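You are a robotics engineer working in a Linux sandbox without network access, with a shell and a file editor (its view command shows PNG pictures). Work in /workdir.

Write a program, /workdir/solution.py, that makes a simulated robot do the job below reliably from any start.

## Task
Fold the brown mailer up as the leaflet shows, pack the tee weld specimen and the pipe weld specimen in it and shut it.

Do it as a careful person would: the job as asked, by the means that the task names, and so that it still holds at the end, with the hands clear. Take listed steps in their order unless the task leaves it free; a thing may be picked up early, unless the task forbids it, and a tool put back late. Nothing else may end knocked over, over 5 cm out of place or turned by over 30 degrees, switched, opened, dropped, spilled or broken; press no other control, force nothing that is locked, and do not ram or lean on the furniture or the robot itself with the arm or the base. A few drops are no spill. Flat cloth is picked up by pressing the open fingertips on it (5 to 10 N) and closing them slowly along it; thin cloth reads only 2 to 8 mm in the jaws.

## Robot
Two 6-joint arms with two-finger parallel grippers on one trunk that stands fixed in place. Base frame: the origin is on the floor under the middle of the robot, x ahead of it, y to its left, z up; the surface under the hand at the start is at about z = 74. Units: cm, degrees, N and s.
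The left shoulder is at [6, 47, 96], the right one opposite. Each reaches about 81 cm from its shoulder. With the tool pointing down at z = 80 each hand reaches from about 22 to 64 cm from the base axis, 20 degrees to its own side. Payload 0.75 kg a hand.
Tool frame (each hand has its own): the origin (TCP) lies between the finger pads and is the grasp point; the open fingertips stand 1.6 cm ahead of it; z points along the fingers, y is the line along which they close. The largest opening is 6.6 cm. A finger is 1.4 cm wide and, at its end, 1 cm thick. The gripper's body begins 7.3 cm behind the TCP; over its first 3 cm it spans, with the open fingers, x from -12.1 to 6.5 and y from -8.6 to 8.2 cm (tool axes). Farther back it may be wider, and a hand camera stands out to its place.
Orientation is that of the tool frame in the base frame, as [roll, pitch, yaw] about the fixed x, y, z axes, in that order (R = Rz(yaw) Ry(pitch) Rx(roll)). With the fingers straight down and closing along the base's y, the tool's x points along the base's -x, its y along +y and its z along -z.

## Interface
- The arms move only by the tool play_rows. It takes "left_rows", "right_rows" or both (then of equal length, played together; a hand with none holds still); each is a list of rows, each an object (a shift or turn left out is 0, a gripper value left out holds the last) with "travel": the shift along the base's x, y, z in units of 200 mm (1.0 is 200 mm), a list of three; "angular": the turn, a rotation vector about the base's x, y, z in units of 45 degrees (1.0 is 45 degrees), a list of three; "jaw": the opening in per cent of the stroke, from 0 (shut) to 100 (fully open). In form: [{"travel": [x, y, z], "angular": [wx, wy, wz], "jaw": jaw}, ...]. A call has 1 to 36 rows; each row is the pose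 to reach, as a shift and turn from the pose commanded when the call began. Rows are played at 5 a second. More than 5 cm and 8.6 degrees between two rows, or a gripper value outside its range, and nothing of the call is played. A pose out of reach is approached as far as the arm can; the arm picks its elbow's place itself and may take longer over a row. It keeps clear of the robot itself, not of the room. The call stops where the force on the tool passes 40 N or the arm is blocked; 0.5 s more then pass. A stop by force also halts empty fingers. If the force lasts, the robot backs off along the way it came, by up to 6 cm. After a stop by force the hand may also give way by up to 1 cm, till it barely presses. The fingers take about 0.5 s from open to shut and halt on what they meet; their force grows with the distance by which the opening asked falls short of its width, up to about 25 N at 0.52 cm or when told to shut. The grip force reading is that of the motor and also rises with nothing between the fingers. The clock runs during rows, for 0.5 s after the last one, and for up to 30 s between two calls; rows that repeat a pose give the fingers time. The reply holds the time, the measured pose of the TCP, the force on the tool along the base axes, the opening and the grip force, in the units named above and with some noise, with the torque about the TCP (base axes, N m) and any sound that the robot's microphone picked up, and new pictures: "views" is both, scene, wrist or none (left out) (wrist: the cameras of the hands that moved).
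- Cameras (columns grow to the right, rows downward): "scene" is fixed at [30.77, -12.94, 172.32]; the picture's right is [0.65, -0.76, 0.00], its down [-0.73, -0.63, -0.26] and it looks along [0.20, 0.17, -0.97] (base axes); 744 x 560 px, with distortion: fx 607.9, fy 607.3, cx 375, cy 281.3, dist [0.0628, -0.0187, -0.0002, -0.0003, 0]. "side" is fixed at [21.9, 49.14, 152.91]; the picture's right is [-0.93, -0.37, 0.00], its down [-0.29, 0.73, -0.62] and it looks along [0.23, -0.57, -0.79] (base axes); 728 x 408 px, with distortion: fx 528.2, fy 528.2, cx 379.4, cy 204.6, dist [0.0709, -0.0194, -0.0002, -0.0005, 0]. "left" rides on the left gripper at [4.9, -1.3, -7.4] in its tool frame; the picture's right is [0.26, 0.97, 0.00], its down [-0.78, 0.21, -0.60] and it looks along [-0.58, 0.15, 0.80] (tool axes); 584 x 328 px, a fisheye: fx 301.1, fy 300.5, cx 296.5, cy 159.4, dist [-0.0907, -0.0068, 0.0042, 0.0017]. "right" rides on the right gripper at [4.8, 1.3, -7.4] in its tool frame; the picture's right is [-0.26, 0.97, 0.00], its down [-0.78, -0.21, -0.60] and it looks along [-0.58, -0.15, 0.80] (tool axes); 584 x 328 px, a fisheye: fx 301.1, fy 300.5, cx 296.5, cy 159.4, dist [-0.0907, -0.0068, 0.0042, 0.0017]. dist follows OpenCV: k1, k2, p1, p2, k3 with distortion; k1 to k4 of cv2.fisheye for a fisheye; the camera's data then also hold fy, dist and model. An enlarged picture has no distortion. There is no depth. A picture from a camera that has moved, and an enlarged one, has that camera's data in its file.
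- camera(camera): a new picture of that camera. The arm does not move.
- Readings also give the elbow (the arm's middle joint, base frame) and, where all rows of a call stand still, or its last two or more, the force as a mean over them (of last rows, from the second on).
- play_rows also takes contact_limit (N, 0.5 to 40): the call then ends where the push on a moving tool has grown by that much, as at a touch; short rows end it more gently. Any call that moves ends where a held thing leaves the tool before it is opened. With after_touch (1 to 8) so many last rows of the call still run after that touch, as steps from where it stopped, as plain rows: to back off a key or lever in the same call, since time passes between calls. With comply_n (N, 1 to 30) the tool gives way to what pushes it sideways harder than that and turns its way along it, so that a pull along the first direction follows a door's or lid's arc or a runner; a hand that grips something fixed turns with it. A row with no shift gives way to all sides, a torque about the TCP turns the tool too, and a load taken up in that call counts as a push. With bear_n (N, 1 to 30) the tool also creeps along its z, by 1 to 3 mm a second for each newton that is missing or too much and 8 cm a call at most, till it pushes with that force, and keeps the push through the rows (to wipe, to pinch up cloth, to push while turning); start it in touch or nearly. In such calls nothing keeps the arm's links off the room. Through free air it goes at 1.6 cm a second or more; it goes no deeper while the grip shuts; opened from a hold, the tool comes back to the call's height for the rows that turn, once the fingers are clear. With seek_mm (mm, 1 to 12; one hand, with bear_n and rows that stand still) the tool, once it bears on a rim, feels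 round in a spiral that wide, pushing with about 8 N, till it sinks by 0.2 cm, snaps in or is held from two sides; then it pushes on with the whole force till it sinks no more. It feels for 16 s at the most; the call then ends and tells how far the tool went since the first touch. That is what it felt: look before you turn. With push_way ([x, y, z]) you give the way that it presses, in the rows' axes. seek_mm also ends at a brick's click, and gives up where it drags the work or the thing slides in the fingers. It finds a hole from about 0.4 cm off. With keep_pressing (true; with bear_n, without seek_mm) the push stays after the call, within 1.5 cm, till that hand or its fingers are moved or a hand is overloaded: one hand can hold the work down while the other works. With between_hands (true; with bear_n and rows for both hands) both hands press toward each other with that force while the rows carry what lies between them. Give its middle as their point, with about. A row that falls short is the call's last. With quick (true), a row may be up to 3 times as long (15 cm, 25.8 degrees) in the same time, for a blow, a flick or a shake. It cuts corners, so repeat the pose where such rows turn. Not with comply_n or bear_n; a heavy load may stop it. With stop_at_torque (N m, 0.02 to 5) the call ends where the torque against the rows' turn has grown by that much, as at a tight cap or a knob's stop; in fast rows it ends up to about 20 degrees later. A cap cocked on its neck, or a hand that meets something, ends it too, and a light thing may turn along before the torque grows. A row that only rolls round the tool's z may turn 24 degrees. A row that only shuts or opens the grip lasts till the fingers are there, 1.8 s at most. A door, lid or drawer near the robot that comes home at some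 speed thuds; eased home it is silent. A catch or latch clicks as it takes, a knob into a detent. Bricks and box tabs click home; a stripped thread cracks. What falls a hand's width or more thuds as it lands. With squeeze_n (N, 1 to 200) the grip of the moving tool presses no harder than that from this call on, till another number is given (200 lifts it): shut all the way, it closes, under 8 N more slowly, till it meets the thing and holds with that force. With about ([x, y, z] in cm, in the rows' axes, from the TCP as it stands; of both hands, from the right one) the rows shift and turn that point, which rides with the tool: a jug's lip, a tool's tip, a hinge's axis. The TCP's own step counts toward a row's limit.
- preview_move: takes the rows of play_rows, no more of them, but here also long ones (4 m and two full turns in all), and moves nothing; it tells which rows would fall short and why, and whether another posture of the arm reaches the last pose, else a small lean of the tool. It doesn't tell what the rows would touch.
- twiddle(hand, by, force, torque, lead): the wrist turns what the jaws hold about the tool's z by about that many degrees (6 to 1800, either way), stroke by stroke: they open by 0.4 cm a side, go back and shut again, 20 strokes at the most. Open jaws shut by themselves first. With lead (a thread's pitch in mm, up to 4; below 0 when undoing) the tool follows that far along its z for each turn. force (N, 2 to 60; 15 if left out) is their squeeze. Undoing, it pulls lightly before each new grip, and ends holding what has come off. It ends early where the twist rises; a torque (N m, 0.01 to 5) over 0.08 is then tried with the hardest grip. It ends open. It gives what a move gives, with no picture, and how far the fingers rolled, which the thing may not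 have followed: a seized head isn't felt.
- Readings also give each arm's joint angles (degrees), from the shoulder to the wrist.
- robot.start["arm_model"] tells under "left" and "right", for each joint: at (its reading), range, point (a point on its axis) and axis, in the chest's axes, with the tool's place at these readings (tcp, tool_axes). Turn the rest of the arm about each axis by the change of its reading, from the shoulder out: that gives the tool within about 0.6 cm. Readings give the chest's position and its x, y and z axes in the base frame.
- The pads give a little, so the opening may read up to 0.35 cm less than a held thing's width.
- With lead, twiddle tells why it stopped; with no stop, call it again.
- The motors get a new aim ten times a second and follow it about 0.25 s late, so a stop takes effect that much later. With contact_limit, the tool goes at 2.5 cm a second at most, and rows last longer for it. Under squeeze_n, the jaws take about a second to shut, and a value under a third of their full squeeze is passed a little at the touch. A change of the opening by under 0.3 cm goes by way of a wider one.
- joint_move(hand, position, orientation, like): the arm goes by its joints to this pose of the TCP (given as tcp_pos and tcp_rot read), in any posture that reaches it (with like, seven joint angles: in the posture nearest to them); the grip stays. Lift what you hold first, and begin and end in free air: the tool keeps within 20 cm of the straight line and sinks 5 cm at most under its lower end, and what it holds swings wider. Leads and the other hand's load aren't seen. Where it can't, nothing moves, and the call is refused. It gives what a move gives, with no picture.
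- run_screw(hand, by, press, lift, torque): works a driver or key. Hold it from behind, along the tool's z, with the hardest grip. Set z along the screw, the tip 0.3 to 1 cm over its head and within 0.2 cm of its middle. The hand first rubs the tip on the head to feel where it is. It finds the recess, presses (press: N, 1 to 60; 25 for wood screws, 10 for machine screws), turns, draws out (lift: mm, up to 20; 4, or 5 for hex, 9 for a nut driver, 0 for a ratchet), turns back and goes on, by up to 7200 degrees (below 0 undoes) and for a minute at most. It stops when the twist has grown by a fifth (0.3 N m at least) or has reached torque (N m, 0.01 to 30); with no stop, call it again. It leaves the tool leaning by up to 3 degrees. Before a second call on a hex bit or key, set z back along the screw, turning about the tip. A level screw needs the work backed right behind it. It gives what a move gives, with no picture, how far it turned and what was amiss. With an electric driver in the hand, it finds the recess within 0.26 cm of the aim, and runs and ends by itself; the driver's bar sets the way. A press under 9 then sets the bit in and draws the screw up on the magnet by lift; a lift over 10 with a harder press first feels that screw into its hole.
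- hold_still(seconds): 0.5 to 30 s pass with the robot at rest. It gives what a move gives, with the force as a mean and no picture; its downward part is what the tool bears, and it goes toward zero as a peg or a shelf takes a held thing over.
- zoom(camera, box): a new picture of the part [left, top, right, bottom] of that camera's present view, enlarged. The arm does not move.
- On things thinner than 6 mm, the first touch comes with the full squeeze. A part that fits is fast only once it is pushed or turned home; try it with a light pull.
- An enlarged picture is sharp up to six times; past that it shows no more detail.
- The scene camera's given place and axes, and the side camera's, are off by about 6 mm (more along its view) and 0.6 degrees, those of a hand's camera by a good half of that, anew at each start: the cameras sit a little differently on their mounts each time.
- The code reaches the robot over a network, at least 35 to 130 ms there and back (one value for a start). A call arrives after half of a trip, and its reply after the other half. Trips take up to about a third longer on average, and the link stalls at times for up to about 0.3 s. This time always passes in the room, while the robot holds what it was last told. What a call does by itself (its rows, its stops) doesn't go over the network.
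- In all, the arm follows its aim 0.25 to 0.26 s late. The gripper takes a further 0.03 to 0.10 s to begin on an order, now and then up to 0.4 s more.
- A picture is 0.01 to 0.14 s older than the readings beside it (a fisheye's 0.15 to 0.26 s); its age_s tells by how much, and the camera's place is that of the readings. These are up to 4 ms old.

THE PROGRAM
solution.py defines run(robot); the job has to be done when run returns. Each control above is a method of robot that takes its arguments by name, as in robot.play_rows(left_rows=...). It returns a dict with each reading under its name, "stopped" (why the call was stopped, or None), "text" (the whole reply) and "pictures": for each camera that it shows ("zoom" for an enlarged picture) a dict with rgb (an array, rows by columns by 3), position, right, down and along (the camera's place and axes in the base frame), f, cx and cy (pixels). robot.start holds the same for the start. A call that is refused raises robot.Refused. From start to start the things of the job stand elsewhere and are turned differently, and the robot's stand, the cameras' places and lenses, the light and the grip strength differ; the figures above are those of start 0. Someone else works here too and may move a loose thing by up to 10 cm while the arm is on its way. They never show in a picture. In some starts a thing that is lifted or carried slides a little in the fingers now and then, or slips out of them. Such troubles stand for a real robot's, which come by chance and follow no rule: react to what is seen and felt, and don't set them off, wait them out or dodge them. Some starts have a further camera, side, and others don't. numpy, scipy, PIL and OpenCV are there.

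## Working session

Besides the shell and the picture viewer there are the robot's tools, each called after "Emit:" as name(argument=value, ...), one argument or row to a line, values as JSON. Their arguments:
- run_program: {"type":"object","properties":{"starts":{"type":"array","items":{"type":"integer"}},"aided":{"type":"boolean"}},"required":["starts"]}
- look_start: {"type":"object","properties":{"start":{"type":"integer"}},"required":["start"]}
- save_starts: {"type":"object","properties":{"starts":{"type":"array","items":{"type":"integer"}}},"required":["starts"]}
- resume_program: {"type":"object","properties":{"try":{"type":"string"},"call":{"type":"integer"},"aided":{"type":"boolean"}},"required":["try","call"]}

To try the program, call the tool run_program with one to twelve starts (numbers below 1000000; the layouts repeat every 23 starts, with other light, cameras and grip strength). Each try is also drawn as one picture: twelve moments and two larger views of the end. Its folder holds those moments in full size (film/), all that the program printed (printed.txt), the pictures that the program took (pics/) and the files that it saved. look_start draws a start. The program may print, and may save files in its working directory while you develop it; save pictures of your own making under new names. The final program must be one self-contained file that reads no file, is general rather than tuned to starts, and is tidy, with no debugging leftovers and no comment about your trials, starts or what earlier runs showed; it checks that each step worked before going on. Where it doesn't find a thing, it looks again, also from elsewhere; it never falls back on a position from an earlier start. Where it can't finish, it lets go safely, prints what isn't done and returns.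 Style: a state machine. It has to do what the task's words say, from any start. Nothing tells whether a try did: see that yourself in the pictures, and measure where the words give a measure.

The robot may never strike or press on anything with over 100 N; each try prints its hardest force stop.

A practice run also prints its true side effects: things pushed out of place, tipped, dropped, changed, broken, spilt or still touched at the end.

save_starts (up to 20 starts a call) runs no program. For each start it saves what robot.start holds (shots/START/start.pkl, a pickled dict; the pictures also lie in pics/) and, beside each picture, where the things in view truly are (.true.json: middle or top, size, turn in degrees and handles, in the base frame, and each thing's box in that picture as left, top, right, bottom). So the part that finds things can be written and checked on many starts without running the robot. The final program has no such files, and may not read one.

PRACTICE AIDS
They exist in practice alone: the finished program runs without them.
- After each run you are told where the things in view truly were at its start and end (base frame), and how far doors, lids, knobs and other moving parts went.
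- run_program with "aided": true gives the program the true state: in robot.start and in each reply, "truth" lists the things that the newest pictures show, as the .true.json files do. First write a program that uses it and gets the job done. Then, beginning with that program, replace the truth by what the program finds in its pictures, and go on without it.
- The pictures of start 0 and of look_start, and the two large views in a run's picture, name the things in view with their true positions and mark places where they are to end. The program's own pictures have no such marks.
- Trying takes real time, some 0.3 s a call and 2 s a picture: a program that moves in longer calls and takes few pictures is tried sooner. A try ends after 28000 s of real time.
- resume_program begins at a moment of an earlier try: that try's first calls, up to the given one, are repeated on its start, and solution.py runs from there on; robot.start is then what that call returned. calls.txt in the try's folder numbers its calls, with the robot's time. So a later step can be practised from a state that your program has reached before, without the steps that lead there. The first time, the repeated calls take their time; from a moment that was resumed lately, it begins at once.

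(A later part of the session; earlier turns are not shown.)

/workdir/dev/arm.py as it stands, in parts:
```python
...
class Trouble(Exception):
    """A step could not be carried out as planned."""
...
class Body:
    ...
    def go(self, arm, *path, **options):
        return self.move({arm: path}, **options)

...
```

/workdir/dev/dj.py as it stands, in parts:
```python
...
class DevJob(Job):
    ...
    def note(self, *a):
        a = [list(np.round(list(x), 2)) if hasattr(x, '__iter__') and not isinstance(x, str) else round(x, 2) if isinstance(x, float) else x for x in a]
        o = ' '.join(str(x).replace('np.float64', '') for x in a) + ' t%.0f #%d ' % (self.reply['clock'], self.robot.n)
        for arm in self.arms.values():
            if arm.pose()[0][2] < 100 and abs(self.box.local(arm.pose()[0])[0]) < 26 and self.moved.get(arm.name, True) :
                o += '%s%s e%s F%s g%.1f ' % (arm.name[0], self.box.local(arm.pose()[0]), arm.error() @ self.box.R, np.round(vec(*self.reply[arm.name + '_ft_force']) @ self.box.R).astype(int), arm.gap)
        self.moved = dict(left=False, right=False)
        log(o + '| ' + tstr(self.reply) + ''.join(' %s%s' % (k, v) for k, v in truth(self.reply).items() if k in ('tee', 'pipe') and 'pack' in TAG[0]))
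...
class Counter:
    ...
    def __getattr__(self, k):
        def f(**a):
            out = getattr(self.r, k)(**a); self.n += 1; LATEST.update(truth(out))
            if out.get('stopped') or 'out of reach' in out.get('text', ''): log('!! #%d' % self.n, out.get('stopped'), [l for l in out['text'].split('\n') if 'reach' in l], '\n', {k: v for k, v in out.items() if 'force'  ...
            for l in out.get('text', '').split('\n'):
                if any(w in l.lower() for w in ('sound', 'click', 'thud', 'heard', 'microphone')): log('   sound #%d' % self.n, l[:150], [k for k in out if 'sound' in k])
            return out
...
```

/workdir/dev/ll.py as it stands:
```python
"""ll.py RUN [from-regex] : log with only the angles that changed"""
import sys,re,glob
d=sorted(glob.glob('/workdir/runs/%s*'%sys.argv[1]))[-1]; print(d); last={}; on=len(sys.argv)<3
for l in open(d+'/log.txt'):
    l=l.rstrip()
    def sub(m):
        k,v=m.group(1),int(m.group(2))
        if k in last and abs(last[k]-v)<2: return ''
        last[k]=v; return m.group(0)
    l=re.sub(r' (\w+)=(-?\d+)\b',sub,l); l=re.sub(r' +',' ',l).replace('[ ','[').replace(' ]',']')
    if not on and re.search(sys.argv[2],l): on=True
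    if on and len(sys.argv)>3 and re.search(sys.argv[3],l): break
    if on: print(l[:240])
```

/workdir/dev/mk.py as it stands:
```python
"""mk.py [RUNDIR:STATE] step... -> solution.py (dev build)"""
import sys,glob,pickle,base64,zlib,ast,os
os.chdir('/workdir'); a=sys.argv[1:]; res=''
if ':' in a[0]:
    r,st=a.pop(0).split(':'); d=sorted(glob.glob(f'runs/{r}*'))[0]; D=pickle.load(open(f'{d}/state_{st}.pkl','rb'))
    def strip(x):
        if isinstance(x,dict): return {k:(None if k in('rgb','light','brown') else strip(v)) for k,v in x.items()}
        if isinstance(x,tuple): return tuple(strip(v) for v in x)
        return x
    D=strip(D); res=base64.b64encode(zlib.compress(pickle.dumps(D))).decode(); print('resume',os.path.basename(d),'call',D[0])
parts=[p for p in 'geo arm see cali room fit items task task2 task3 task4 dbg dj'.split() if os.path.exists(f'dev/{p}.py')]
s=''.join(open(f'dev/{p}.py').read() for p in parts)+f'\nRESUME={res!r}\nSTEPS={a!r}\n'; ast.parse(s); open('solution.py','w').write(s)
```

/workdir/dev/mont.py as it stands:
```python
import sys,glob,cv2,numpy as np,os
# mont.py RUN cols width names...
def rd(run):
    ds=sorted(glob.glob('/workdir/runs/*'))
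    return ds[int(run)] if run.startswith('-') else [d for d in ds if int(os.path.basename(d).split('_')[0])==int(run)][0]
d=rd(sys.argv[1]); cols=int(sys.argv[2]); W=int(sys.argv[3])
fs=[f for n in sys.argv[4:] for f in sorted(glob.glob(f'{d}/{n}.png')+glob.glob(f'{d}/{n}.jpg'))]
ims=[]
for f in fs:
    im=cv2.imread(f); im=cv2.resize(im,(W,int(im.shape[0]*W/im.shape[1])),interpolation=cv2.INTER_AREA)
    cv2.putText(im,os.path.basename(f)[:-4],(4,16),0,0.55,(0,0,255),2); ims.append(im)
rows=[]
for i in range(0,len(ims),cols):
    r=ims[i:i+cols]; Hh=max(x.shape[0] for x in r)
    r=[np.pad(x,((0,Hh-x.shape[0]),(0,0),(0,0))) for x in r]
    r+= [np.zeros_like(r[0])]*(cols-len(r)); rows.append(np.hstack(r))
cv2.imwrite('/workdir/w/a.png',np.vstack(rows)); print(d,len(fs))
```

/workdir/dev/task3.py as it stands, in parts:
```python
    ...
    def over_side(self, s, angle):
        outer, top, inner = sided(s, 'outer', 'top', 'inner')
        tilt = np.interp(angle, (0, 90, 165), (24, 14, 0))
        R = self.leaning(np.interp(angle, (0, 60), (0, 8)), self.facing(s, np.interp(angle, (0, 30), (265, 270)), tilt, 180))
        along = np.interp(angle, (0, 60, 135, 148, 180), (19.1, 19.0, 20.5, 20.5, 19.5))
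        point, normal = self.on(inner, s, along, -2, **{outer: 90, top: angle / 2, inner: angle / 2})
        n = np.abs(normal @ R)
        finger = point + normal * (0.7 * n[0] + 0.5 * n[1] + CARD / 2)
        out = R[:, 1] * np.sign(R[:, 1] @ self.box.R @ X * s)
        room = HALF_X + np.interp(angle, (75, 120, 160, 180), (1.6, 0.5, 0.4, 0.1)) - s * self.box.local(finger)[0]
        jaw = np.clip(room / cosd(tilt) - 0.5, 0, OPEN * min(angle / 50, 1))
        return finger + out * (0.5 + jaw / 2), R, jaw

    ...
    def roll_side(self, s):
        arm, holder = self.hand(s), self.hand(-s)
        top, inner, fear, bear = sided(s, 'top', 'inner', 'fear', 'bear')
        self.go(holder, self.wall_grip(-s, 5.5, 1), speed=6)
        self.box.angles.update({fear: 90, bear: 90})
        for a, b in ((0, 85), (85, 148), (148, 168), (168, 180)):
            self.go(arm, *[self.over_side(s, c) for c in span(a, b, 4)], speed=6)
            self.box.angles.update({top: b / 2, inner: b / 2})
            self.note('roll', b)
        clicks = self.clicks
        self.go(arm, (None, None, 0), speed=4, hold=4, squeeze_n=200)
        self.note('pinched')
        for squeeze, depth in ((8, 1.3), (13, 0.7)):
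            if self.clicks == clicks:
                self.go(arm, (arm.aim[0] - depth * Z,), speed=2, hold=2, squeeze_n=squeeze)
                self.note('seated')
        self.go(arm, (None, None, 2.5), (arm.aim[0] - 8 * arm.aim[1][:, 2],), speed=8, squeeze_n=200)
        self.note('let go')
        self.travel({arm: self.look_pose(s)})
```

```bash
cd /workdir; python3 dev/ll.py 043 | grep -v '^== done' | cut -c1-230 | grep -v -E '^(above|settled|gripped|lifted|down|packed)'
```

```text
/workdir/runs/043_start14
roll 85 t536 #265 l[-5.39 -5.21 3.15] e[0.11 -0.04 -0.] F[-7 -5 4] g0.2 r[8.23 -1.72 6.68] e[-0.03 0.17 0.27] F[9 -5 4] g5.0 | (36.7, 0.3, 74.1, -91.0, 0) front=89 fearR=90 bearR=90 wingR=3 outerR=90 topR=62 innerR=12 fearL=87 bea
roll 148 t541 #266 r[7.81 -1.97 2.73] e[-0.18 0.01 0.2] F[7 -4 5] g3.5 | (36.8, 0.3, 74.1, -91.0, 0) back=86 topR=98 innerR=44
roll 168 t542 #267 r[8.42 -1.93 2.59] e[-0.24 0.07 0.24] F[0 1 4] g2.1 | (36.9, 0.4, 74.2, -91.0, 0) innerR=62
roll 180 t544 #268 r[8.56 -1.92 2.72] e[-0.43 0.08 0.29] F[-13 7 -6] g1.9 | (36.8, 0.3, 74.2, -91.0, 0) topR=92 innerR=71
pinched t545 #269 r[8.6 -1.92 2.74] e[-0.39 0.08 0.31] F[-11 6 -6] g1.9 | (36.8, 0.3, 74.2, -91.0, 0) topR=90 innerR=73
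seated t547 #270 r[8.5 -1.76 2.29] e[-0.49 0.24 1.16] F[3 -2 16] g2.0 | (36.9, 0.4, 74.1, -91.0, 0)
seated t548 #271 r[8.42 -1.65 2.] e[-0.57 0.35 1.57] F[13 -8 25] g2.1 | (36.9, 0.4, 74.1, -91.0, 0) topR=88 innerR=75
let go t551 #272 r[8.95 -3.22 8.31] e[-0.03 -0.1 -0.04] F[0 1 -6] g2.5 | (36.6, 0.1, 74.3, -92.0, 1) bearR=86 outerR=54 topR=57 innerR=43
wall left t558 #274 l[-5.38 -5.38 14.12] e[0.12 -0.04 -0.02] F[7 5 -5] g4.0 r[21.9 -4.51 19.25] e[-0.1 -0.01 0.25] F[-6 8 1] g6.5 | (36.7, 0.1, 74.1, -91.0, 0) front=85 topR=55
LOOK #279 (36.7, 0.1, 74.1, -91.0, 0) outerR=51
wall held t578 #284 l[-22.2 -4.53 19.14] e[0. -0.13 0.14] F[3 3 -2] g6.6 r[5.45 -5.26 3.15] e[-0.05 0.03 0.] F[6 -4 3] g0.2 | (36.8, 0.1, 74.2, -91.0, 0) back=84 outerR=46
outerL 60 t586 #287 l[-15.7 -1.95 8.4] e[-0.13 0.05 -0.05] F[-1 0 -5] g0.0 | (36.8, 0.2, 74.2, -91.0, 0) outerL=57
outerL 90 t590 #288 l[-10.69 -1.6 9.97] e[-0.24 0.4 0.06] F[-8 -7 1] g0.0 | (36.8, 0.2, 74.2, -91.0, 0) fearL=89 bearL=88 outerL=85 topL=4 innerL=3
roll 85 t596 #290 l[-8.22 -1.6 6.7] e[0.03 0.29 0.29] F[-6 -3 6] g5.0 r[5.47 -5.1 3.15] e[-0.03 0.08 0.] F[6 -5 2] g0.2 | (36.8, 0.1, 74.2, -91.0, 0) front=89 bearL=90 outerL=90 topL=64 innerL=11
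roll 148 t600 #291 l[-7.7 -1.87 2.81] e[0.3 0.11 0.28] F[-9 -6 4] g3.4 | (36.8, 0.1, 74.2, -91.0, 0) topL=94 innerL=50
roll 168 t602 #292 l[-8.39 -2.02 2.55] e[0.28 -0.02 0.2] F[-5 -3 4] g2.1 | (36.7, 0.2, 74.1, -91.0, 0) innerL=68
roll 180 t604 #293 l[-8.9 -1.85 2.73] e[0.09 0.15 0.3] F[8 5 -4] g0.9 | (36.8, 0.1, 74.1, -91.0, 0) topL=69 innerL=111
pinched t606 #294 l[-8.91 -1.84 2.74] e[0.07 0.16 0.31] F[2 2 1] g0.9 | (36.8, 0.1, 74.2, -91.0, 0) topL=74 innerL=106
 sound #295 heard: click []
seated t608 #295 l[-8.89 -1.71 1.85] e[0.09 0.29 0.72] F[-4 -3 12] g0.9 | (36.9, 0.1, 74.1, -91.0, 0) topL=84 innerL=96
let go t610 #296 l[-8.91 -2.93 9.05] e[0.07 0.18 -0.01] F[0 0 -7] g2.5 | (36.9, 0.1, 74.2, -91.0, 0)
wall left t616 #298 l[-21.98 -4.49 19.09] e[0.02 0.01 0.09] F[5 7 0] g6.6 r[5.42 -5.4 14.08] e[-0.08 -0.07 -0.06] F[-9 4 -4] g4.0 | (36.9, 0.1, 74.1, -92.0, 0)
LOOK #303 (36.9, 0.1, 74.1, -92.0, 0)
LOOK #337 (36.9, 0.2, 74.1, -92.0, 0)
lid held t709 #346 l[-3.12 5.31 13.37] e[-0.12 0.03 -0.21] F[3 4 0] g0.2 r[22.15 -4.51 19.27] e[0.05 -0.02 0.27] F[-1 1 0] g6.6 | (37.2, 0.1, 74.2, -92.0, 0) back=88 lid=4
wingR 45 t714 #349 r[12.44 4.5 12.05] e[0.79 1.14 0.17] F[0 12 -7] g0.0 | (36.7, 0.2, 74.2, -93.0, 1) back=84 lid=8 wingR=20
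wingR 90 t716 #350 r[11.01 4.4 11.88] e[1.99 2.43 0.08] F[4 11 -7] g0.0 | (36.9, 1.2, 74.3, -95.0, 1) back=82 lid=10 wingR=27 topR=57
wingR 125 t718 #351 r[9.63 5.11 11.59] e[2.62 2.69 -0.24] F[19 -4 6] g0.0 | (37.2, 1.8, 74.3, -96.0, 1)
wingR 176 t720 #352 r[8.09 6.77 11.53] e[2.88 2.91 -0.36] F[23 -7 7] g0.0 | (38.7, 3.2, 74.3, -95.0, 1) wingR=30
held t726 #353 | (38.7, 3.2, 74.3, -94.0, 1) topR=59
wingR 80 t729 #354 r[9.66 2.32 11.97] e[-0.02 0.25 0.17] F[2 -3 3] g0.0 | (36.7, 0.5, 74.3, -93.0, 2) wingR=76 outerR=50 topR=66 innerR=49
let go t731 #355 r[19.68 0.12 14.15] e[-0.32 0.12 0.15] F[-3 7 -6] g0.0 | (36.8, 0.3, 74.3, -92.0, 2) back=84 lid=7 wingR=52 topR=64
LOOK #361 (36.7, 0.4, 74.1, -92.0, 0) wingR=50 outerR=48
lid held t755 #368 l[-21.79 -4.3 19.1] e[0.02 -0. 0.1] F[2 4 0] g6.5 r[3.12 5.53 13.57] e[0.12 0.14 0.] F[15 -10 -1] g0.3 | (37.0, 0.4, 74.2, -92.0, 0) back=86 wingR=43
wingL 45 t760 #371 l[-12.31 4.21 12.05] e[-0.66 0.74 0.19] F[0 10 -6] g0.0 | (36.9, 0.5, 74.1, -91.0, 0) wingL=30
wingL 90 t762 #372 l[-9.25 2.51 11.9] e[-0.23 0.43 0.11] F[1 7 -5] g0.0 | (36.9, 0.5, 74.1, -91.0, 0) wingL=84
wingL 125 t764 #373 l[-7.36 2.87 11.86] e[-0.35 0.33 0.05] F[-8 -8 4] g0.0 | (37.0, 0.5, 74.1, -92.0, 0) wingL=118
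wingL 176 t766 #374 l[-5.71 4.26 11.76] e[-0.5 0.29 -0.13] F[-8 -8 3] g0.0 | (37.4, 0.3, 74.1, -93.0, 0) wingL=161
held t772 #375 | (37.4, 0.3, 74.1, -93.0, 0)
wingL 80 t775 #376 l[-9.67 2.16 11.88] e[0.01 -0.03 0.09] F[-3 -7 3] g0.0 | (37.4, 0.4, 74.1, -93.0, 0) wingL=95
let go t777 #377 l[-19.94 0.2 14.13] e[0.06 0.2 0.13] F[3 7 -6] g0.0 | (37.4, 0.4, 74.1, -93.0, 0) topR=66
LOOK #383 (37.4, 0.4, 74.1, -93.0, 0)
backed t799 #388 l[-7.42 6.72 4.08] e[-0.12 0.23 -0.1] F[6 18 -9] g0.0 r[0.69 7.99 20.55] e[-0.04 -0.08 0.1] F[-4 2 4] g0.0 | (37.4, 0.4, 74.1, -93.0, 0)
tuck [(20.0), (3.0)] t800 #389 r[-0.57 2.34 19.98] e[0.21 0.35 0.12] F[19 -8 -3] g0.0 | (35.9, 1.0, 74.1, -89.0, 0) back=91 tuck=2 wingR=41
tuck [(50.0), (8.0)] t803 #390 r[-3.37 -3.64 17.56] e[0.13 1.12 1.76] F[-15 8 10] g0.0 | (32.1, 2.8, 74.1, -80.0, 0) lid=18 tuck=-2 innerR=51
tuck [(86.0), (12.0)] t806 #391 r[-4.42 -7.15 10.39] e[-0.92 1.28 3.17] F[-3 3 24] g0.0 | (27.7, 3.3, 74.1, -86.0, 0) lid=33 tuck=4 wingR=28 innerR=70
tuck [(84.0), (42.0)] t808 #392 r[-5.11 -7.79 9.85] e[-1.61 0.1 4.] F[19 -7 27] g0.0 | (27.4, 3.6, 74.1, -89.0, 0) lid=40 tuck=-7 wingR=19 innerR=78
tuck [(75.0), (68.0)] t809 #393 r[-5.22 -8.02 9.64] e[-1.72 -1.11 3.04] F[18 -9 21] g0.0 | (27.3, 3.7, 74.2, -90.0, 0) lid=44 tuck=-14 wingR=11 innerR=80
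tuck [(65.0), (86.0)] t811 #394 r[-4.59 -6.65 10.29] e[-1.09 -0.79 2.38] F[11 -5 4] g0.0 | (28.2, 3.3, 74.1, -91.0, 0) lid=37 tuck=-2 wingR=14 innerR=59
tuck [(55.0), (104.0)] t812 #395 r[-4.66 -6.06 10.28] e[-1.16 -1.55 1.16] F[15 -9 8] g0.0 | (28.4, 3.3, 74.3, -92.0, 2)
tuck [(53.0), (120.0)] t813 #396 r[-4.74 -5.27 10.31] e[-1.24 -1.74 1.2] F[14 -9 7] g0.0 | (28.6, 3.3, 74.8, -93.0, 7) lid=42 tuck=3
tuck [(61.0), (118.0)] t814 #397 r[-4.88 -4.93 9.99] e[-1.38 -0.91 2.05] F[-10 1 19] g0.0 | (28.7, 3.3, 75.1, -93.0, 11) lid=49 wingR=11 innerR=65
tuck [(68.0), (113.0)] t815 #398 r[-4.97 -4.84 9.56] e[-1.47 -0.35 2.7] F[-10 3 23] g0.0 | (28.8, 3.3, 75.4, -93.0, 14) back=89 lid=58 tuck=-9 wingR=9 innerR=77
tuck let go t816 #399 r[-3.91 -7.04 8.9] e[-0.41 0.45 1.74] F[-4 2 3] g0.0 | (27.0, 3.4, 74.2, -88.0, 2) lid=41 bearR=89 wingR=17
lid 80 t821 #401 r[-1.57 -2.45 8.62] e[-0.07 0.2 0.19] F[-4 1 4] g0.0 | (27.0, 3.3, 74.1, -88.0, 0) lid=28 bearR=86 wingR=24 innerR=56
lid 96.3 t823 #402 r[-1.57 -2.73 6.08] e[-0.07 0.25 0.22] F[-3 2 6] g0.0 | (27.0, 3.3, 74.2, -88.0, 2) lid=34
held shut t833 #403 | (27.0, 3.3, 74.2, -88.0, 1) lid=36 wingR=21
shut t836 #405 l[-17.4 7.82 10.17] e[-0.1 0.34 0.05] F[3 15 -7] g0.0 r[-1.58 -2.91 13.86] e[-0.08 0.07 0.01] F[-2 0 -6] g0.0 | (27.0, 3.3, 74.1, -88.0, 0) lid=27 wingR=24 topR=64
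LOOK #410 (27.0, 3.3, 74.1, -88.0, 0)
```

```bash
cd /workdir; python3 - <<'E'
p='dev/task3.py'; s=open(p).read()
s=s.replace("(0, 60, 135, 148, 180), (19.1, 19.0, 20.5, 20.5, 19.5))","(0, 60, 135, 148, 160, 180), (19.1, 19.0, 20.5, 20.8, 21.3, 20.5))")
s=s.replace("((0, 85), (85, 148), (148, 168), (168, 180))","((0, 85), (85, 148), (148, 160), (160, 168), (168, 180))")
a=s.index("        self.go(arm, (None, None, 0), speed=4, hold=4, squeeze_n=200)"); b=s.index("        self.go(arm, (None, None, 2.5), (arm.aim[0] - 8")
s=s[:a]+'''        low = arm.aim[0]
        for up, squeeze in ((0, 8), (1.0, 10), (1.5, 13)):
            self.go(arm, (low + up * Z, None, 0), speed=4, hold=2, squeeze_n=6)
            self.go(arm, (None, None, 0), hold=4, squeeze_n=200)
            self.note('pinched')
            self.go(arm, (low + (up / 2 - 1.2) * Z,), speed=2, hold=2, squeeze_n=squeeze)
            self.note('seated')
            if self.clicks > clicks:
                break
'''+s[b:]
s=s.rstrip()+'''
        if self.clicks == clicks:
            raise Trouble('the side did not lock')
'''
open(p,'w').write(s)
E
python3 dev/mk.py 042:raise_side_1 'roll_side(1)' 'leave_wall(-1,5.5)' look 'hold_wall(1,5.5)' 'raise_side(-1)' 'roll_side(-1)' 'leave_wall(1,5.5)' look "pack(1,job.item('tee'))" "pack(-1,job.item('pipe'))" look 'hold_lid(-1)' 'fold_wing(1)' 'leave_lid(-1)' look 'hold_lid(1)' 'fold_wing(-1)' 'leave_lid(1)' look shut look; python3 dev/mock.py 14 | tail -20; cat log.txt w/log.txt 2>/dev/null | tail -3; cat dev/mock.py
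```

```text
resume 042_start14 call 263
calls 280 pictures 0 time 32

roll_side(1): l.root/front 0.0#264(0.5); l.tip/front -0.3#264(1.0); l.fish/r.rail 1.1#267(1.0); r.tip/innerR -0.3#270(0.3); r.root/outerR -0.4#272(0.2); r.root/topR -0.4#272(0.2); r.root/fearR -0.0#272(0.2); r.tip/fearR -0.0#272(0.2); r.tip/outerR -0.4#272(0.2); r.tip/topR -0.1#277(0.2); r.root/innerR -0.3#278(0.7); 
"""Kinematic stand-in: python3 dev/mock.py START  (runs solution.py in w/mock)"""
import sys,os,pickle,json,copy
os.makedirs('/workdir/w/mock',exist_ok=True); os.chdir('/workdir/w/mock')
G={'__name__':'sol'}; exec(compile(open('/workdir/solution.py').read(),'solution.py','exec'),G); globals().update({k:v for k,v in G.items() if not k.startswith('__')})
class Refused(Exception): pass
class Mock:
    Refused=Refused
    def __init__(s,st):
        s.start=pickle.load(open(f'/workdir/shots/{st}/start.pkl','rb')); s.t=0; s.n=0; s.np=0
        s.things=json.load(open(f'/workdir/shots/{st}/pics/000_scene.true.json'))['things']; s.start['truth']=s.things
        t=[t for t in s.things if t['name']=='brown mailer'][0]; s.box=Box(*t['centre'][:2],t['yaw'])
        s.a={h:Arm(h,s.start) for h in HANDS}; s.cmd={h:a.read for h,a in s.a.items()}; s.q={h:a.q.copy() for h,a in s.a.items()}; s.jaw={h:6.6 for h in HANDS}
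        s.mount={}
        for h,a in s.a.items():
            v=View(s.start['pictures'][h]); p,R=a.read; s.mount[h]=((v.position-p)@R,R.T@v.axes)
        s.trace=[]; s.boxes={}
    def reply(s,text=''):
        r=dict(stopped=None,text=text,clock=s.t,pictures={},truth=s.things); s.n+=1
        for h,a in s.a.items():
            p,R=a.chain(s.q[h])[:2]; p[2]=max(p[2],74.0+1.0*abs(R[2,1])*(1+s.jaw[h]/2)+0.7*abs(R[2,0]))
            r.update({h+'_tcp_pos':list(p-1.6*R[:,2]),h+'_tcp_rot':list(Rotation.from_matrix(R).as_euler('xyz',degrees=True)),h+'_joint angles':list(np.insert(s.q[h],2,0)),h+'_finger_gap':s.jaw[h],h+'_ft_force':[0,0,0],h+'_gripper_force':0})
        return r
    def joint_move(s,hand,position,orientation,like=None):
        R=from_euler(orientation); p=vec(*position)+1.6*R[:,2]; q=s.a[hand].solve(p,R,vec(*like)[JOINTS],0)
        assert q is not None; s.q[hand]=q; s.cmd[hand]=(p,R); s.t+=2; return s.reply()
    def play_rows(s,left_rows=None,right_rows=None,views=None,**k):
        json.dumps([left_rows,right_rows,k]); out={}
        for h,rows in (('left',left_rows),('right',right_rows)):
            if rows is None: continue
            assert 1<=len(rows)<=36; p0,R0=s.cmd[h]; p0=p0-1.6*R0[:,2]; pl,Rl=p0,R0; out[h]=[]
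            for r in rows:
                p=p0+20*vec(*r['travel']); R=rot_of(np.radians(45*vec(*r['angular'])))@R0
                assert np.linalg.norm(p-pl)<=5 and np.degrees(np.linalg.norm(rotvec(R@Rl.T)))<=8.6,'row too long'; pl,Rl=p,R
                q=s.a[h].solve(p+1.6*R[:,2],R,s.q[h],0); assert q is not None,('reach',h,p); s.q[h]=q; s.jaw[h]=r['jaw']*.066; s.cmd[h]=(p+1.6*R[:,2],R); out[h].append((*s.cmd[h],s.jaw[h],q))
        assert len({len(v) for v in out.values()})==1
        n=len(next(iter(out.values())))
        for i in range(n): s.trace.append({h:out[h][i] if h in out else (*s.cmd[h],s.jaw[h],s.q[h]) for h in HANDS}|{'tag':G.get('TAG',[''])[0],'call':s.n+1})
        s.t+=0.5+0.2*n; r=s.reply()
        if views in('wrist','both'): r['pictures']={h:s.pic(h) for h in out}
        return r
    def hold_still(s,seconds): s.t+=seconds; return s.reply()
    def pic(s,cam,box=None):
        p=dict(s.start['pictures'][cam]); s.np+=1
        if cam in HANDS:
            t,R=s.a[cam].chain(s.q[cam])[:2]; ax=R@s.mount[cam][1]; p.update(position=t+R@s.mount[cam][0],right=ax[:,0],down=ax[:,1],along=ax[:,2])
        if box is not None:
            k=744/(box[2]-box[0]); p=dict(p,f=p['f']*k,fy=None,cx=(p['cx']-box[0])*k,cy=(p['cy']-box[1])*k,dist=None,model=None,rgb=np.zeros((int((box[3]-box[1])*k),744,3),np.uint8))
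        v=View(p); im=np.full_like(p['rgb'],200); pl=placements(s.box.angles)
        for n in NAMES:
            P=s.box.world(edge_points(PANELS[n][3],0.1)[0]@pl[n][0].T+pl[n][1]); cv2.fillPoly(im,[np.round(np.clip(v.project(P),-3e3,3e3)*16).astype(np.int32)],(190,150,100),cv2.LINE_AA,4)
        p['rgb']=im; return p
    def camera(s,camera): s.n+=1; return dict(pictures={camera:s.pic(camera)},text='',truth=s.things)
    def zoom(s,camera,box): s.n+=1; return dict(pictures={'zoom':s.pic(camera,box)},text='',truth=s.things)
G['Arm'].order_for=lambda self,q,way: self.chain(q-self.offset)[:2]
m=Mock(int(sys.argv[1])); G['MOCK']=m; G['run'](m); print('calls',m.n,'pictures',m.np,'time',round(m.t))
if os.path.exists('/workdir/dev/clear.py'): exec(open('/workdir/dev/clear.py').read())
```

```bash
cd /workdir; sed -i "s/def reply(s,text=''):/def reply(s,text='click'):/" dev/mock.py; sed -i "s/if any(w in l.lower() for w in/if 'MOCK' not in globals() and any(w in l.lower() for w in/" dev/dj.py; python3 dev/mk.py 042:raise_side_1 'roll_side(1)' 'leave_wall(-1,5.5)' look 'hold_wall(1,5.5)' 'raise_side(-1)' 'roll_side(-1)' 'leave_wall(1,5.5)' look "pack(1,job.item('tee'))" "pack(-1,job.item('pipe'))" look 'hold_lid(-1)' 'fold_wing(1)' 'leave_lid(-1)' look 'hold_lid(1)' 'fold_wing(-1)' 'leave_lid(1)' look shut look; python3 dev/mock.py 14 | head -1
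```

```text
resume 042_start14 call 263
calls 402 pictures 18 time 261
```

Emit:
resume_program(
  try="042_start14",
  call=263,
  aided=true,
)

```text
start 14: the program ran to its end; ended at 856 s after 156 calls; force stops 0; side effects: none; picture: runs/044_start14/film.png
truly, at the start (base frame, cm): brown mailer middle [36.5, -0.2, 74.1], turned -88.0 degrees; tee weld specimen middle [54.1, -17.2, 74.8], turned -37.0 degrees; brown mailer inside top [36.9, -0.1, 74.3], turned -88.0 degrees; pipe weld specimen middle [53.1, 17.1, 74.8], turned 166.0 degrees; brown mailer left outer wall middle [36.0, 12.1, 74.1], turned to -0.0 degrees (shut 90.0, open 0.0); brown mailer left wall top middle [35.9, 15.4, 74.1], turned to -0.0 degrees (shut 90.0, open 0.0); brown mailer left back ear middle [44.0, 11.4, 74.1], turned to 0.0 degrees (shut 90.0, open 0.0); brown mailer left inner wall middle [35.8, 18.6, 74.1], turned to -0.0 degrees (shut 90.0, open 0.0); brown mailer left front ear middle [28.1, 10.8, 74.1], turned to -0.0 degrees (shut 90.0, open 0.0); brown mailer left lid wing middle [52.2, 10.8, 74.1], turned to 0.0 degrees (shut 90.0, open 0.0); brown mailer back wall middle [44.6, 0.2, 74.1], turned to -0.0 degrees (shut 90.0, open 0.0); brown mailer front wall middle [28.5, -0.5, 74.1], turned to -0.0 degrees (shut 90.0, open 0.0); brown mailer right front ear middle [29.0, -11.7, 74.1], turned to -0.0 degrees (shut 90.0, open 0.0); brown mailer right wall top middle [37.1, -15.7, 74.1], turned to -0.0 degrees (shut 90.0, open 0.0); brown mailer right inner wall middle [37.3, -18.9, 74.1], turned to -0.0 degrees (shut 90.0, open 0.0); brown mailer lid middle [52.6, 0.5, 74.1], turned to -0.0 degrees (shut 90.0, open 0.0)
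truly, at the end (base frame, cm): brown mailer middle [30.8, 3.8, 74.1], turned -82.0 degrees; tee weld specimen middle [31.6, 0.5, 75.1], turned 98.0 degrees; brown mailer inside top [31.2, 3.9, 74.3], turned -82.0 degrees; brown mailer left lid wing middle [29.5, 11.8, 81.7], turned to 93.2 degrees (shut 90.0, open 0.0); brown mailer left wall top middle [29.5, 12.7, 80.1], turned to 84.8 degrees (shut 90.0, open 0.0); brown mailer left outer wall middle [29.5, 13.1, 77.1], turned to 89.5 degrees (shut 90.0, open 0.0); brown mailer left inner wall middle [29.6, 12.4, 77.2], turned to 94.4 degrees (shut 90.0, open 0.0); brown mailer right lid wing middle [31.7, -4.2, 81.7], turned to 92.6 degrees (shut 90.0, open 0.0); brown mailer right wall top middle [32.1, -5.1, 80.1], turned to 82.6 degrees (shut 90.0, open 0.0); brown mailer left front ear middle [26.6, 12.3, 77.0], turned to 89.4 degrees (shut 90.0, open 0.0); brown mailer lid middle [32.0, 4.0, 83.3], turned to 48.3 degrees (shut 90.0, open 0.0); brown mailer tuck flap middle [26.3, 3.2, 88.2], turned to 1.2 degrees (shut 90.0, open 0.0); brown mailer right outer wall middle [32.1, -5.5, 77.1], turned to 89.6 degrees (shut 90.0, open 0.0); brown mailer right front ear middle [29.1, -5.5, 77.0], turned to 89.4 degrees (shut 90.0, open 0.0); brown mailer right inner wall middle [32.0, -4.8, 77.3], turned to 96.6 degrees (shut 90.0, open 0.0); brown mailer back wall middle [35.8, 4.5, 77.1], turned to 91.3 degrees (shut 90.0, open 0.0)
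truly, parts that move: brown mailer left outer wall turns from 90 (shut) to 0 (open) degrees: -0 at the start, -0 to 90.3 on the way, 89.5 at the end; brown mailer left wall top turns from 90 (shut) to 0 (open) degrees: -0 at the start, -0 to 98.1 on the way, 84.8 at the end; brown mailer left back ear turns from 90 (shut) to 0 (open) degrees: 0 at the start, 0 to 89.8 on the way, 89.5 at the end; brown mailer left inner wall turns from 90 (shut) to 0 (open) degrees: -0 at the start, -0 to 102.5 on the way, 94.4 at the end; brown mailer left front ear turns from 90 (shut) to 0 (open) degrees: -0 at the start, -0 to 89.8 on the way, 89.4 at the end; brown mailer left lid wing turns from 90 (shut) to 0 (open) degrees: 0 at the start, 0 to 158.7 on the way, 93.2 at the end; brown mailer back wall turns from 90 (shut) to 0 (open) degrees: -0 at the start, -0 to 91.3 on the way, 91.3 at the end; brown mailer front wall turns from 90 (shut) to 0 (open) degrees: -0 at the start, -0 to 89 on the way, 88.9 at the end
```

```bash
cd /workdir; python3 dev/ll.py "" | grep -v '^== done' | cut -c1-230 | grep -v -E '^(above|settled|gripped|lifted|down|packed)'
```

```text
/workdir/runs/044_start14
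roll 85 t536 #265 l[-5.39 -5.2 3.15] e[0.11 -0.03 -0.] F[-7 -5 4] g0.2 r[8.2 -1.71 6.66] e[-0.05 0.18 0.25] F[9 -5 4] g5.0 | (36.7, 0.4, 74.1, -91.0, 0) front=89 fearR=90 bearR=90 wingR=3 outerR=90 topR=62 innerR=12 fearL=87 bearL
roll 148 t540 #266 r[7.68 -1.92 2.58] e[-0.24 0.06 0.31] F[9 -5 4] g3.8 | (36.8, 0.3, 74.1, -91.0, 0) back=85 topR=97 innerR=42
roll 160 t542 #267 r[8.06 -1.97 1.49] e[-0.17 0.03 0.22] F[10 -7 3] g3.4 | (36.8, 0.3, 74.1, -91.0, 0) innerR=56
roll 168 t543 #268 r[8.36 -1.91 1.47] e[-0.19 0.09 0.2] F[-4 3 -5] g2.2 | (36.9, 0.4, 74.2, -91.0, 0) topR=88 innerR=75
!! #269 stopped in row 3 (right hand): the held thing left the tool; the commanded pose is now the measured one []
 {'left_ft_force': [-2.5, 3.1, -0.8], 'left_torque': [-0.27, -0.23, 0.06], 'left_gripper_force': 31.0, 'left_joint angles': [53.7, 34.1, 0.0, 96.5, 11.4, 41.1, 133.2], 'right_ft_force': [-5.2, -6.5, 0.0], 'right_torque': [0.15, -0
roll 180 t547 #271 r[8.91 -1.74 1.6] e[-0.08 0.26 0.17] F[-6 4 -4] g1.0 | (37.0, 0.5, 74.2, -91.0, 0) topR=69 innerR=109
pinched t550 #273 r[8.96 -1.78 1.6] e[-0.02 0.22 0.17] F[-6 5 -4] g0.8 | (37.0, 0.5, 74.2, -91.0, 0)
 sound #274 heard: click []
seated t551 #274 r[8.89 -1.65 0.89] e[-0.1 0.35 0.66] F[3 -2 13] g1.0 | (37.0, 0.5, 74.2, -91.0, 0) topR=83 innerR=97
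let go t554 #275 r[9.02 -3.14 8.03] e[0.04 -0.02 -0.12] F[1 0 -6] g2.5 | (37.0, 0.5, 74.2, -91.0, 0)
wall left t560 #277 l[-5.53 -5.22 14.31] e[-0.03 0.11 0.16] F[8 4 -4] g4.0 r[21.94 -4.37 19.19] e[-0.06 0.13 0.19] F[-6 7 0] g6.6 | (37.1, 0.5, 74.1, -91.0, 0)
LOOK #282 (37.1, 0.5, 74.1, -91.0, 0)
wall held t579 #286 l[-21.94 -4.75 19.32] e[-0.14 0.04 0.32] F[3 3 -1] g6.6 r[5.51 -5.25 3.13] e[0.01 0.04 -0.02] F[6 -4 3] g0.2 | (37.2, 0.5, 74.3, -91.0, 1) front=87
outerL 60 t586 #289 l[-15.77 -1.86 8.71] e[-0.2 0.14 0.25] F[-1 0 -6] g0.0 | (37.3, 0.6, 74.3, -91.0, 1) outerL=57
outerL 90 t590 #290 l[-10.72 -1.52 10.18] e[-0.26 0.48 0.27] F[-7 -7 1] g0.0 | (37.3, 0.6, 74.3, -91.0, 1) fearL=89 bearL=89 outerL=85 topL=4 innerL=3
roll 85 t597 #292 l[-8.26 -1.5 6.89] e[-0.01 0.39 0.47] F[-8 -5 3] g5.1 r[5.5 -5.13 3.16] e[-0. 0.05 0.01] F[6 -5 2] g0.2 | (37.2, 0.5, 74.2, -91.0, 0) front=89 outerL=90 topL=61 innerL=12
roll 148 t601 #293 l[-7.65 -1.86 2.71] e[0.27 0.12 0.44] F[-8 -6 3] g4.1 | (37.1, 0.6, 74.2, -91.0, 0) topL=98 innerL=41
roll 160 t602 #294 l[-8.01 -1.84 1.7] e[0.22 0.15 0.44] F[-7 -6 5] g3.1 | (37.1, 0.6, 74.2, -91.0, 0) innerL=57
roll 168 t604 #295 l[-8.36 -1.84 1.7] e[0.19 0.16 0.43] F[9 6 -6] g2.2 | (37.1, 0.6, 74.2, -91.0, 0) topL=89 innerL=74
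!! #296 stopped in row 3 (left hand): the held thing left the tool; the commanded pose is now the measured one []
 {'left_ft_force': [-0.7, 2.3, 0.6], 'left_torque': [-0.21, -0.18, -0.1], 'left_gripper_force': 0.1, 'left_joint angles': [54.4, 37.9, 0.0, 90.9, -11.6, 49.8, -119.8], 'right_ft_force': [-2.5, -2.9, 0.0], 'right_torque': [0.14, -0
roll 180 t607 #298 l[-8.95 -1.72 1.86] e[0.03 0.28 0.43] F[3 2 0] g0.9 | (37.3, 0.5, 74.2, -91.0, 0) topL=79 innerL=102
pinched t610 #300 l[-8.93 -1.74 1.85] e[0.06 0.26 0.42] F[2 2 0] g0.8 | (37.3, 0.5, 74.2, -91.0, 0)
 sound #301 heard: click []
seated t612 #301 l[-8.92 -1.67 0.9] e[0.06 0.33 0.67] F[-4 -3 14] g0.9 | (37.3, 0.5, 74.2, -91.0, 0) topL=85 innerL=95
let go t614 #302 l[-8.98 -3.03 8.05] e[0.01 0.08 -0.11] F[0 0 -6] g2.6 | (37.3, 0.5, 74.2, -91.0, 0)
wall left t620 #304 l[-22. -4.46 19.12] e[-0. 0.04 0.12] F[4 6 -1] g6.6 r[5.64 -5.44 14.] e[0.14 -0.11 -0.14] F[-5 2 -5] g4.0 | (37.3, 0.5, 74.1, -91.0, 0)
LOOK #309 (37.3, 0.5, 74.1, -91.0, 0)
LOOK #345 (37.3, 0.6, 74.1, -91.0, 0)
lid held t718 #351 l[-3.13 5.33 13.68] e[-0.13 0.14 0.1] F[8 8 0] g0.2 r[22.24 -4.44 19.45] e[0.14 0.06 0.45] F[-1 1 0] g6.6 | (37.5, 0.6, 74.2, -91.0, 0) back=87 lid=6
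wingR 45 t723 #354 r[12.17 3.94 12.18] e[0.53 0.66 0.31] F[-3 11 -7] g0.0 | (37.4, 0.5, 74.2, -91.0, 1) wingR=33
wingR 90 t725 #355 r[9.4 2.41 12.13] e[0.38 0.53 0.32] F[-4 9 -8] g0.0 | (37.6, 0.7, 74.2, -91.0, 1) wingR=82
wingR 125 t726 #356 r[7.48 2.67 12.1] e[0.47 0.32 0.27] F[9 -6 3] g0.0 | (37.7, 0.7, 74.2, -91.0, 1) wingR=115
wingR 176 t729 #357 r[5.78 4.18 11.99] e[0.57 0.4 0.09] F[11 -9 3] g0.0 | (38.2, 1.1, 74.2, -90.0, 0) wingR=156
held t735 #358 | (38.2, 1.2, 74.2, -90.0, 1) wingR=158
wingR 80 t738 #359 r[9.79 2.15 11.99] e[0.11 0.16 0.18] F[3 -5 2] g0.0 | (37.9, 0.8, 74.3, -90.0, 1) wingR=93
let go t740 #360 r[20. 0.21 14.45] e[0. 0.21 0.45] F[-2 9 -6] g0.0 | (37.9, 0.8, 74.3, -90.0, 1)
LOOK #366 (37.8, 0.8, 74.1, -90.0, 0)
lid held t767 #375 l[-21.82 -4.68 19.16] e[0.06 -0.06 0.16] F[2 4 -1] g6.5 r[3.19 5.26 13.73] e[0.19 0.21 0.14] F[12 -10 0] g0.2 | (38.0, 0.8, 74.2, -90.0, 0)
wingL 45 t772 #378 l[-12.25 3.86 12.04] e[-0.6 0.73 0.15] F[0 10 -5] g0.0 | (37.9, 0.9, 74.1, -90.0, 0) wingL=32
wingL 90 t774 #379 l[-9.27 2.13 11.95] e[-0.25 0.39 0.13] F[2 8 -6] g0.0 | (37.9, 0.9, 74.1, -90.0, 0) wingL=83
wingL 125 t775 #380 l[-7.3 2.41 11.9] e[-0.3 0.21 0.06] F[-7 -7 5] g0.0 | (38.0, 0.9, 74.1, -90.0, 0) wingL=115
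wingL 176 t778 #381 l[-5.65 3.94 11.81] e[-0.44 0.31 -0.1] F[-10 -8 3] g0.0 | (38.4, 0.8, 74.2, -92.0, 0) wingL=158
held t784 #382 | (38.4, 0.8, 74.1, -92.0, 0)
wingL 80 t787 #383 l[-9.71 1.85 11.87] e[-0.03 0.01 0.04] F[-4 -7 3] g0.0 | (38.4, 0.8, 74.1, -92.0, 0) wingL=93
let go t789 #384 l[-19.93 0.13 14.28] e[0.07 0.13 0.28] F[4 8 -8] g0.0 | (38.4, 0.8, 74.1, -92.0, 0)
LOOK #390 (38.4, 0.8, 74.1, -92.0, 0)
backed t814 #397 l[-7.48 6.54 4.23] e[-0.18 0.14 0.02] F[6 17 -9] g0.0 r[0.66 8.01 20.98] e[-0.07 0.06 0.53] F[-2 0 4] g0.0 | (38.4, 0.8, 74.1, -92.0, 0)
tuck [(20.0), (3.0)] t816 #398 r[-0.87 1.88 20.31] e[0.02 0.34 0.53] F[16 -8 -2] g0.0 | (36.8, 1.4, 74.1, -88.0, 0) back=91 lid=8 tuck=2
tuck [(50.0), (8.0)] t818 #399 r[-3.23 -3.89 17.61] e[0.27 1.23 2.05] F[-16 8 10] g0.0 | (32.7, 2.9, 74.1, -82.0, 0) lid=18 tuck=-2
tuck [(86.0), (12.0)] t821 #400 r[-3.7 -8.73 7.54] e[-0.2 -0.15 0.65] F[-4 0 6] g0.0 | (33.6, 3.9, 74.1, -83.0, 0) lid=80
tuck [(84.0), (42.0)] t823 #401 r[-3.8 -8.43 6.27] e[-0.3 -0.41 0.7] F[18 -7 5] g0.0 | (33.7, 4.0, 74.1, -83.0, 0) lid=88
tuck [(75.0), (68.0)] t824 #402 r[-3.76 -7.44 6.76] e[-0.26 -0.38 0.42] F[18 -7 2] g0.0 | (34.0, 3.9, 74.1, -83.0, 0) lid=84
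tuck [(65.0), (86.0)] t826 #403 r[-3.65 -6.14 8.12] e[-0.15 -0.1 0.45] F[0 -1 -6] g0.0 | (34.0, 3.9, 74.1, -83.0, 0) lid=74
tuck [(55.0), (104.0)] t827 #404 r[-3.55 -4.75 9.3] e[-0.05 -0.03 0.38] F[19 -7 0] g0.0 | (34.0, 3.9, 74.1, -83.0, 0) lid=61
tuck [(53.0), (120.0)] t828 #405 r[-3.63 -3.74 9.33] e[-0.13 0.01 0.39] F[20 -8 -1] g0.0 | (34.0, 3.9, 74.1, -83.0, 0) lid=56
tuck [(61.0), (118.0)] t829 #406 r[-3.61 -3.98 8.38] e[-0.11 0.22 0.64] F[-4 2 5] g0.0 | (34.0, 3.9, 74.1, -83.0, 0) lid=66
tuck [(68.0), (113.0)] t830 #407 r[-3.58 -4.29 7.32] e[-0.08 0.35 0.67] F[-3 2 6] g0.0 | (34.0, 3.9, 74.1, -83.0, 0) lid=77
tuck let go t831 #408 r[-3.5 -7.15 7.56] e[0. 0.5 0.61] F[-21 9 -1] g0.0 | (31.2, 4.0, 74.1, -81.0, 0) lid=74
lid 80 t836 #410 r[-1.59 -2.78 8.65] e[-0.09 0.06 0.42] F[-3 2 3] g0.0 | (31.1, 3.9, 74.1, -81.0, 0) lid=48
lid 95.0 t837 #411 r[-1.75 -2.88 6.93] e[-0.25 0.24 1.07] F[-3 2 8] g0.0 | (31.1, 3.9, 74.1, -81.0, 0) lid=62
held shut t848 #412 | (31.1, 3.9, 74.1, -81.0, 0) lid=69
shut t851 #414 l[-17.43 7.63 10.37] e[-0.13 0.23 0.19] F[4 14 -7] g0.0 r[-1.57 -3.2 14.22] e[-0.07 -0.09 0.36] F[-1 1 -6] g0.0 | (30.8, 3.8, 74.1, -82.0, 0) lid=48
LOOK #419 (30.8, 3.8, 74.1, -82.0, 0)
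```

```bash
cd /workdir; grep -E '^(backed|tuck|lid [0-9])' runs/044_start14/log.txt | cut -d'|' -f2 | cut -c1-250; ls runs/044_start14/film; python3 dev/mont.py 044 3 520 'film/1*'
```

```text
 (38.4, 0.8, 74.1, -92.0, 0) front=89 back=88 bearR=89 wingR=93 fearL=89 bearL=89 wingL=93 outerL=90 topL=85 innerL=94
 (36.8, 1.4, 74.1, -88.0, 0) front=89 back=91 lid=8 tuck=2 bearR=90 wingR=93 fearL=89 bearL=90 wingL=93 outerL=90 topL=85 innerL=94
 (32.7, 2.9, 74.1, -82.0, 0) back=91 lid=18 tuck=-2 bearR=90 wingR=93 topR=83 fearL=89 bearL=90 wingL=93 outerL=90 topL=85 innerL=94
 (33.6, 3.9, 74.1, -83.0, 0) front=89 back=91 lid=80 wingR=93 topR=83 fearL=89 bearL=90 wingL=93 outerL=90 topL=85 innerL=94
 (33.7, 4.0, 74.1, -83.0, 0) front=89 back=91 lid=88 wingR=93 topR=83 fearL=89 bearL=90 wingL=93 outerL=90 topL=85 innerL=94
 (34.0, 3.9, 74.1, -83.0, 0) front=89 back=91 lid=84 wingR=93 topR=83 fearL=89 bearL=90 wingL=93 outerL=90 topL=85 innerL=94
 (34.0, 3.9, 74.1, -83.0, 0) front=89 back=91 lid=74 wingR=93 topR=83 fearL=89 bearL=90 wingL=93 outerL=90 topL=85 innerL=94
 (34.0, 3.9, 74.1, -83.0, 0) front=89 back=91 lid=61 wingR=93 topR=83 fearL=89 bearL=90 wingL=93 outerL=90 topL=85 innerL=94
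 (34.0, 3.9, 74.1, -83.0, 0) front=89 back=91 lid=56 wingR=93 topR=83 fearL=89 bearL=90 wingL=93 outerL=90 topL=85 innerL=94
 (34.0, 3.9, 74.1, -83.0, 0) front=89 back=91 lid=66 wingR=93 topR=83 fearL=89 bearL=90 wingL=93 outerL=90 topL=85 innerL=94
 (34.0, 3.9, 74.1, -83.0, 0) front=89 back=91 lid=77 wingR=93 topR=83 fearL=89 bearL=90 wingL=93 outerL=90 topL=85 innerL=94
 (31.2, 4.0, 74.1, -81.0, 0) front=89 back=91 lid=74 wingR=93 topR=83 fearL=89 bearL=90 wingL=93 outerL=90 topL=85 innerL=94
 (31.1, 3.9, 74.1, -81.0, 0) front=89 back=91 lid=48 fearR=89 bearR=90 wingR=93 outerR=90 topR=83 innerR=97 wingL=93 topL=85
 (31.1, 3.9, 74.1, -81.0, 0) front=89 back=91 lid=62 fearR=89 bearR=90 wingR=93 outerR=90 topR=83 innerR=97 wingL=93 topL=85
00_526s.png
01_558s.png
02_590s.png
03_590s.png
04_626s.png
05_661s.png
06_697s.png
07_735s.png
08_775s.png
09_775s.png
10_818s.png
11_856s.png
/workdir/runs/044_start14 2
```

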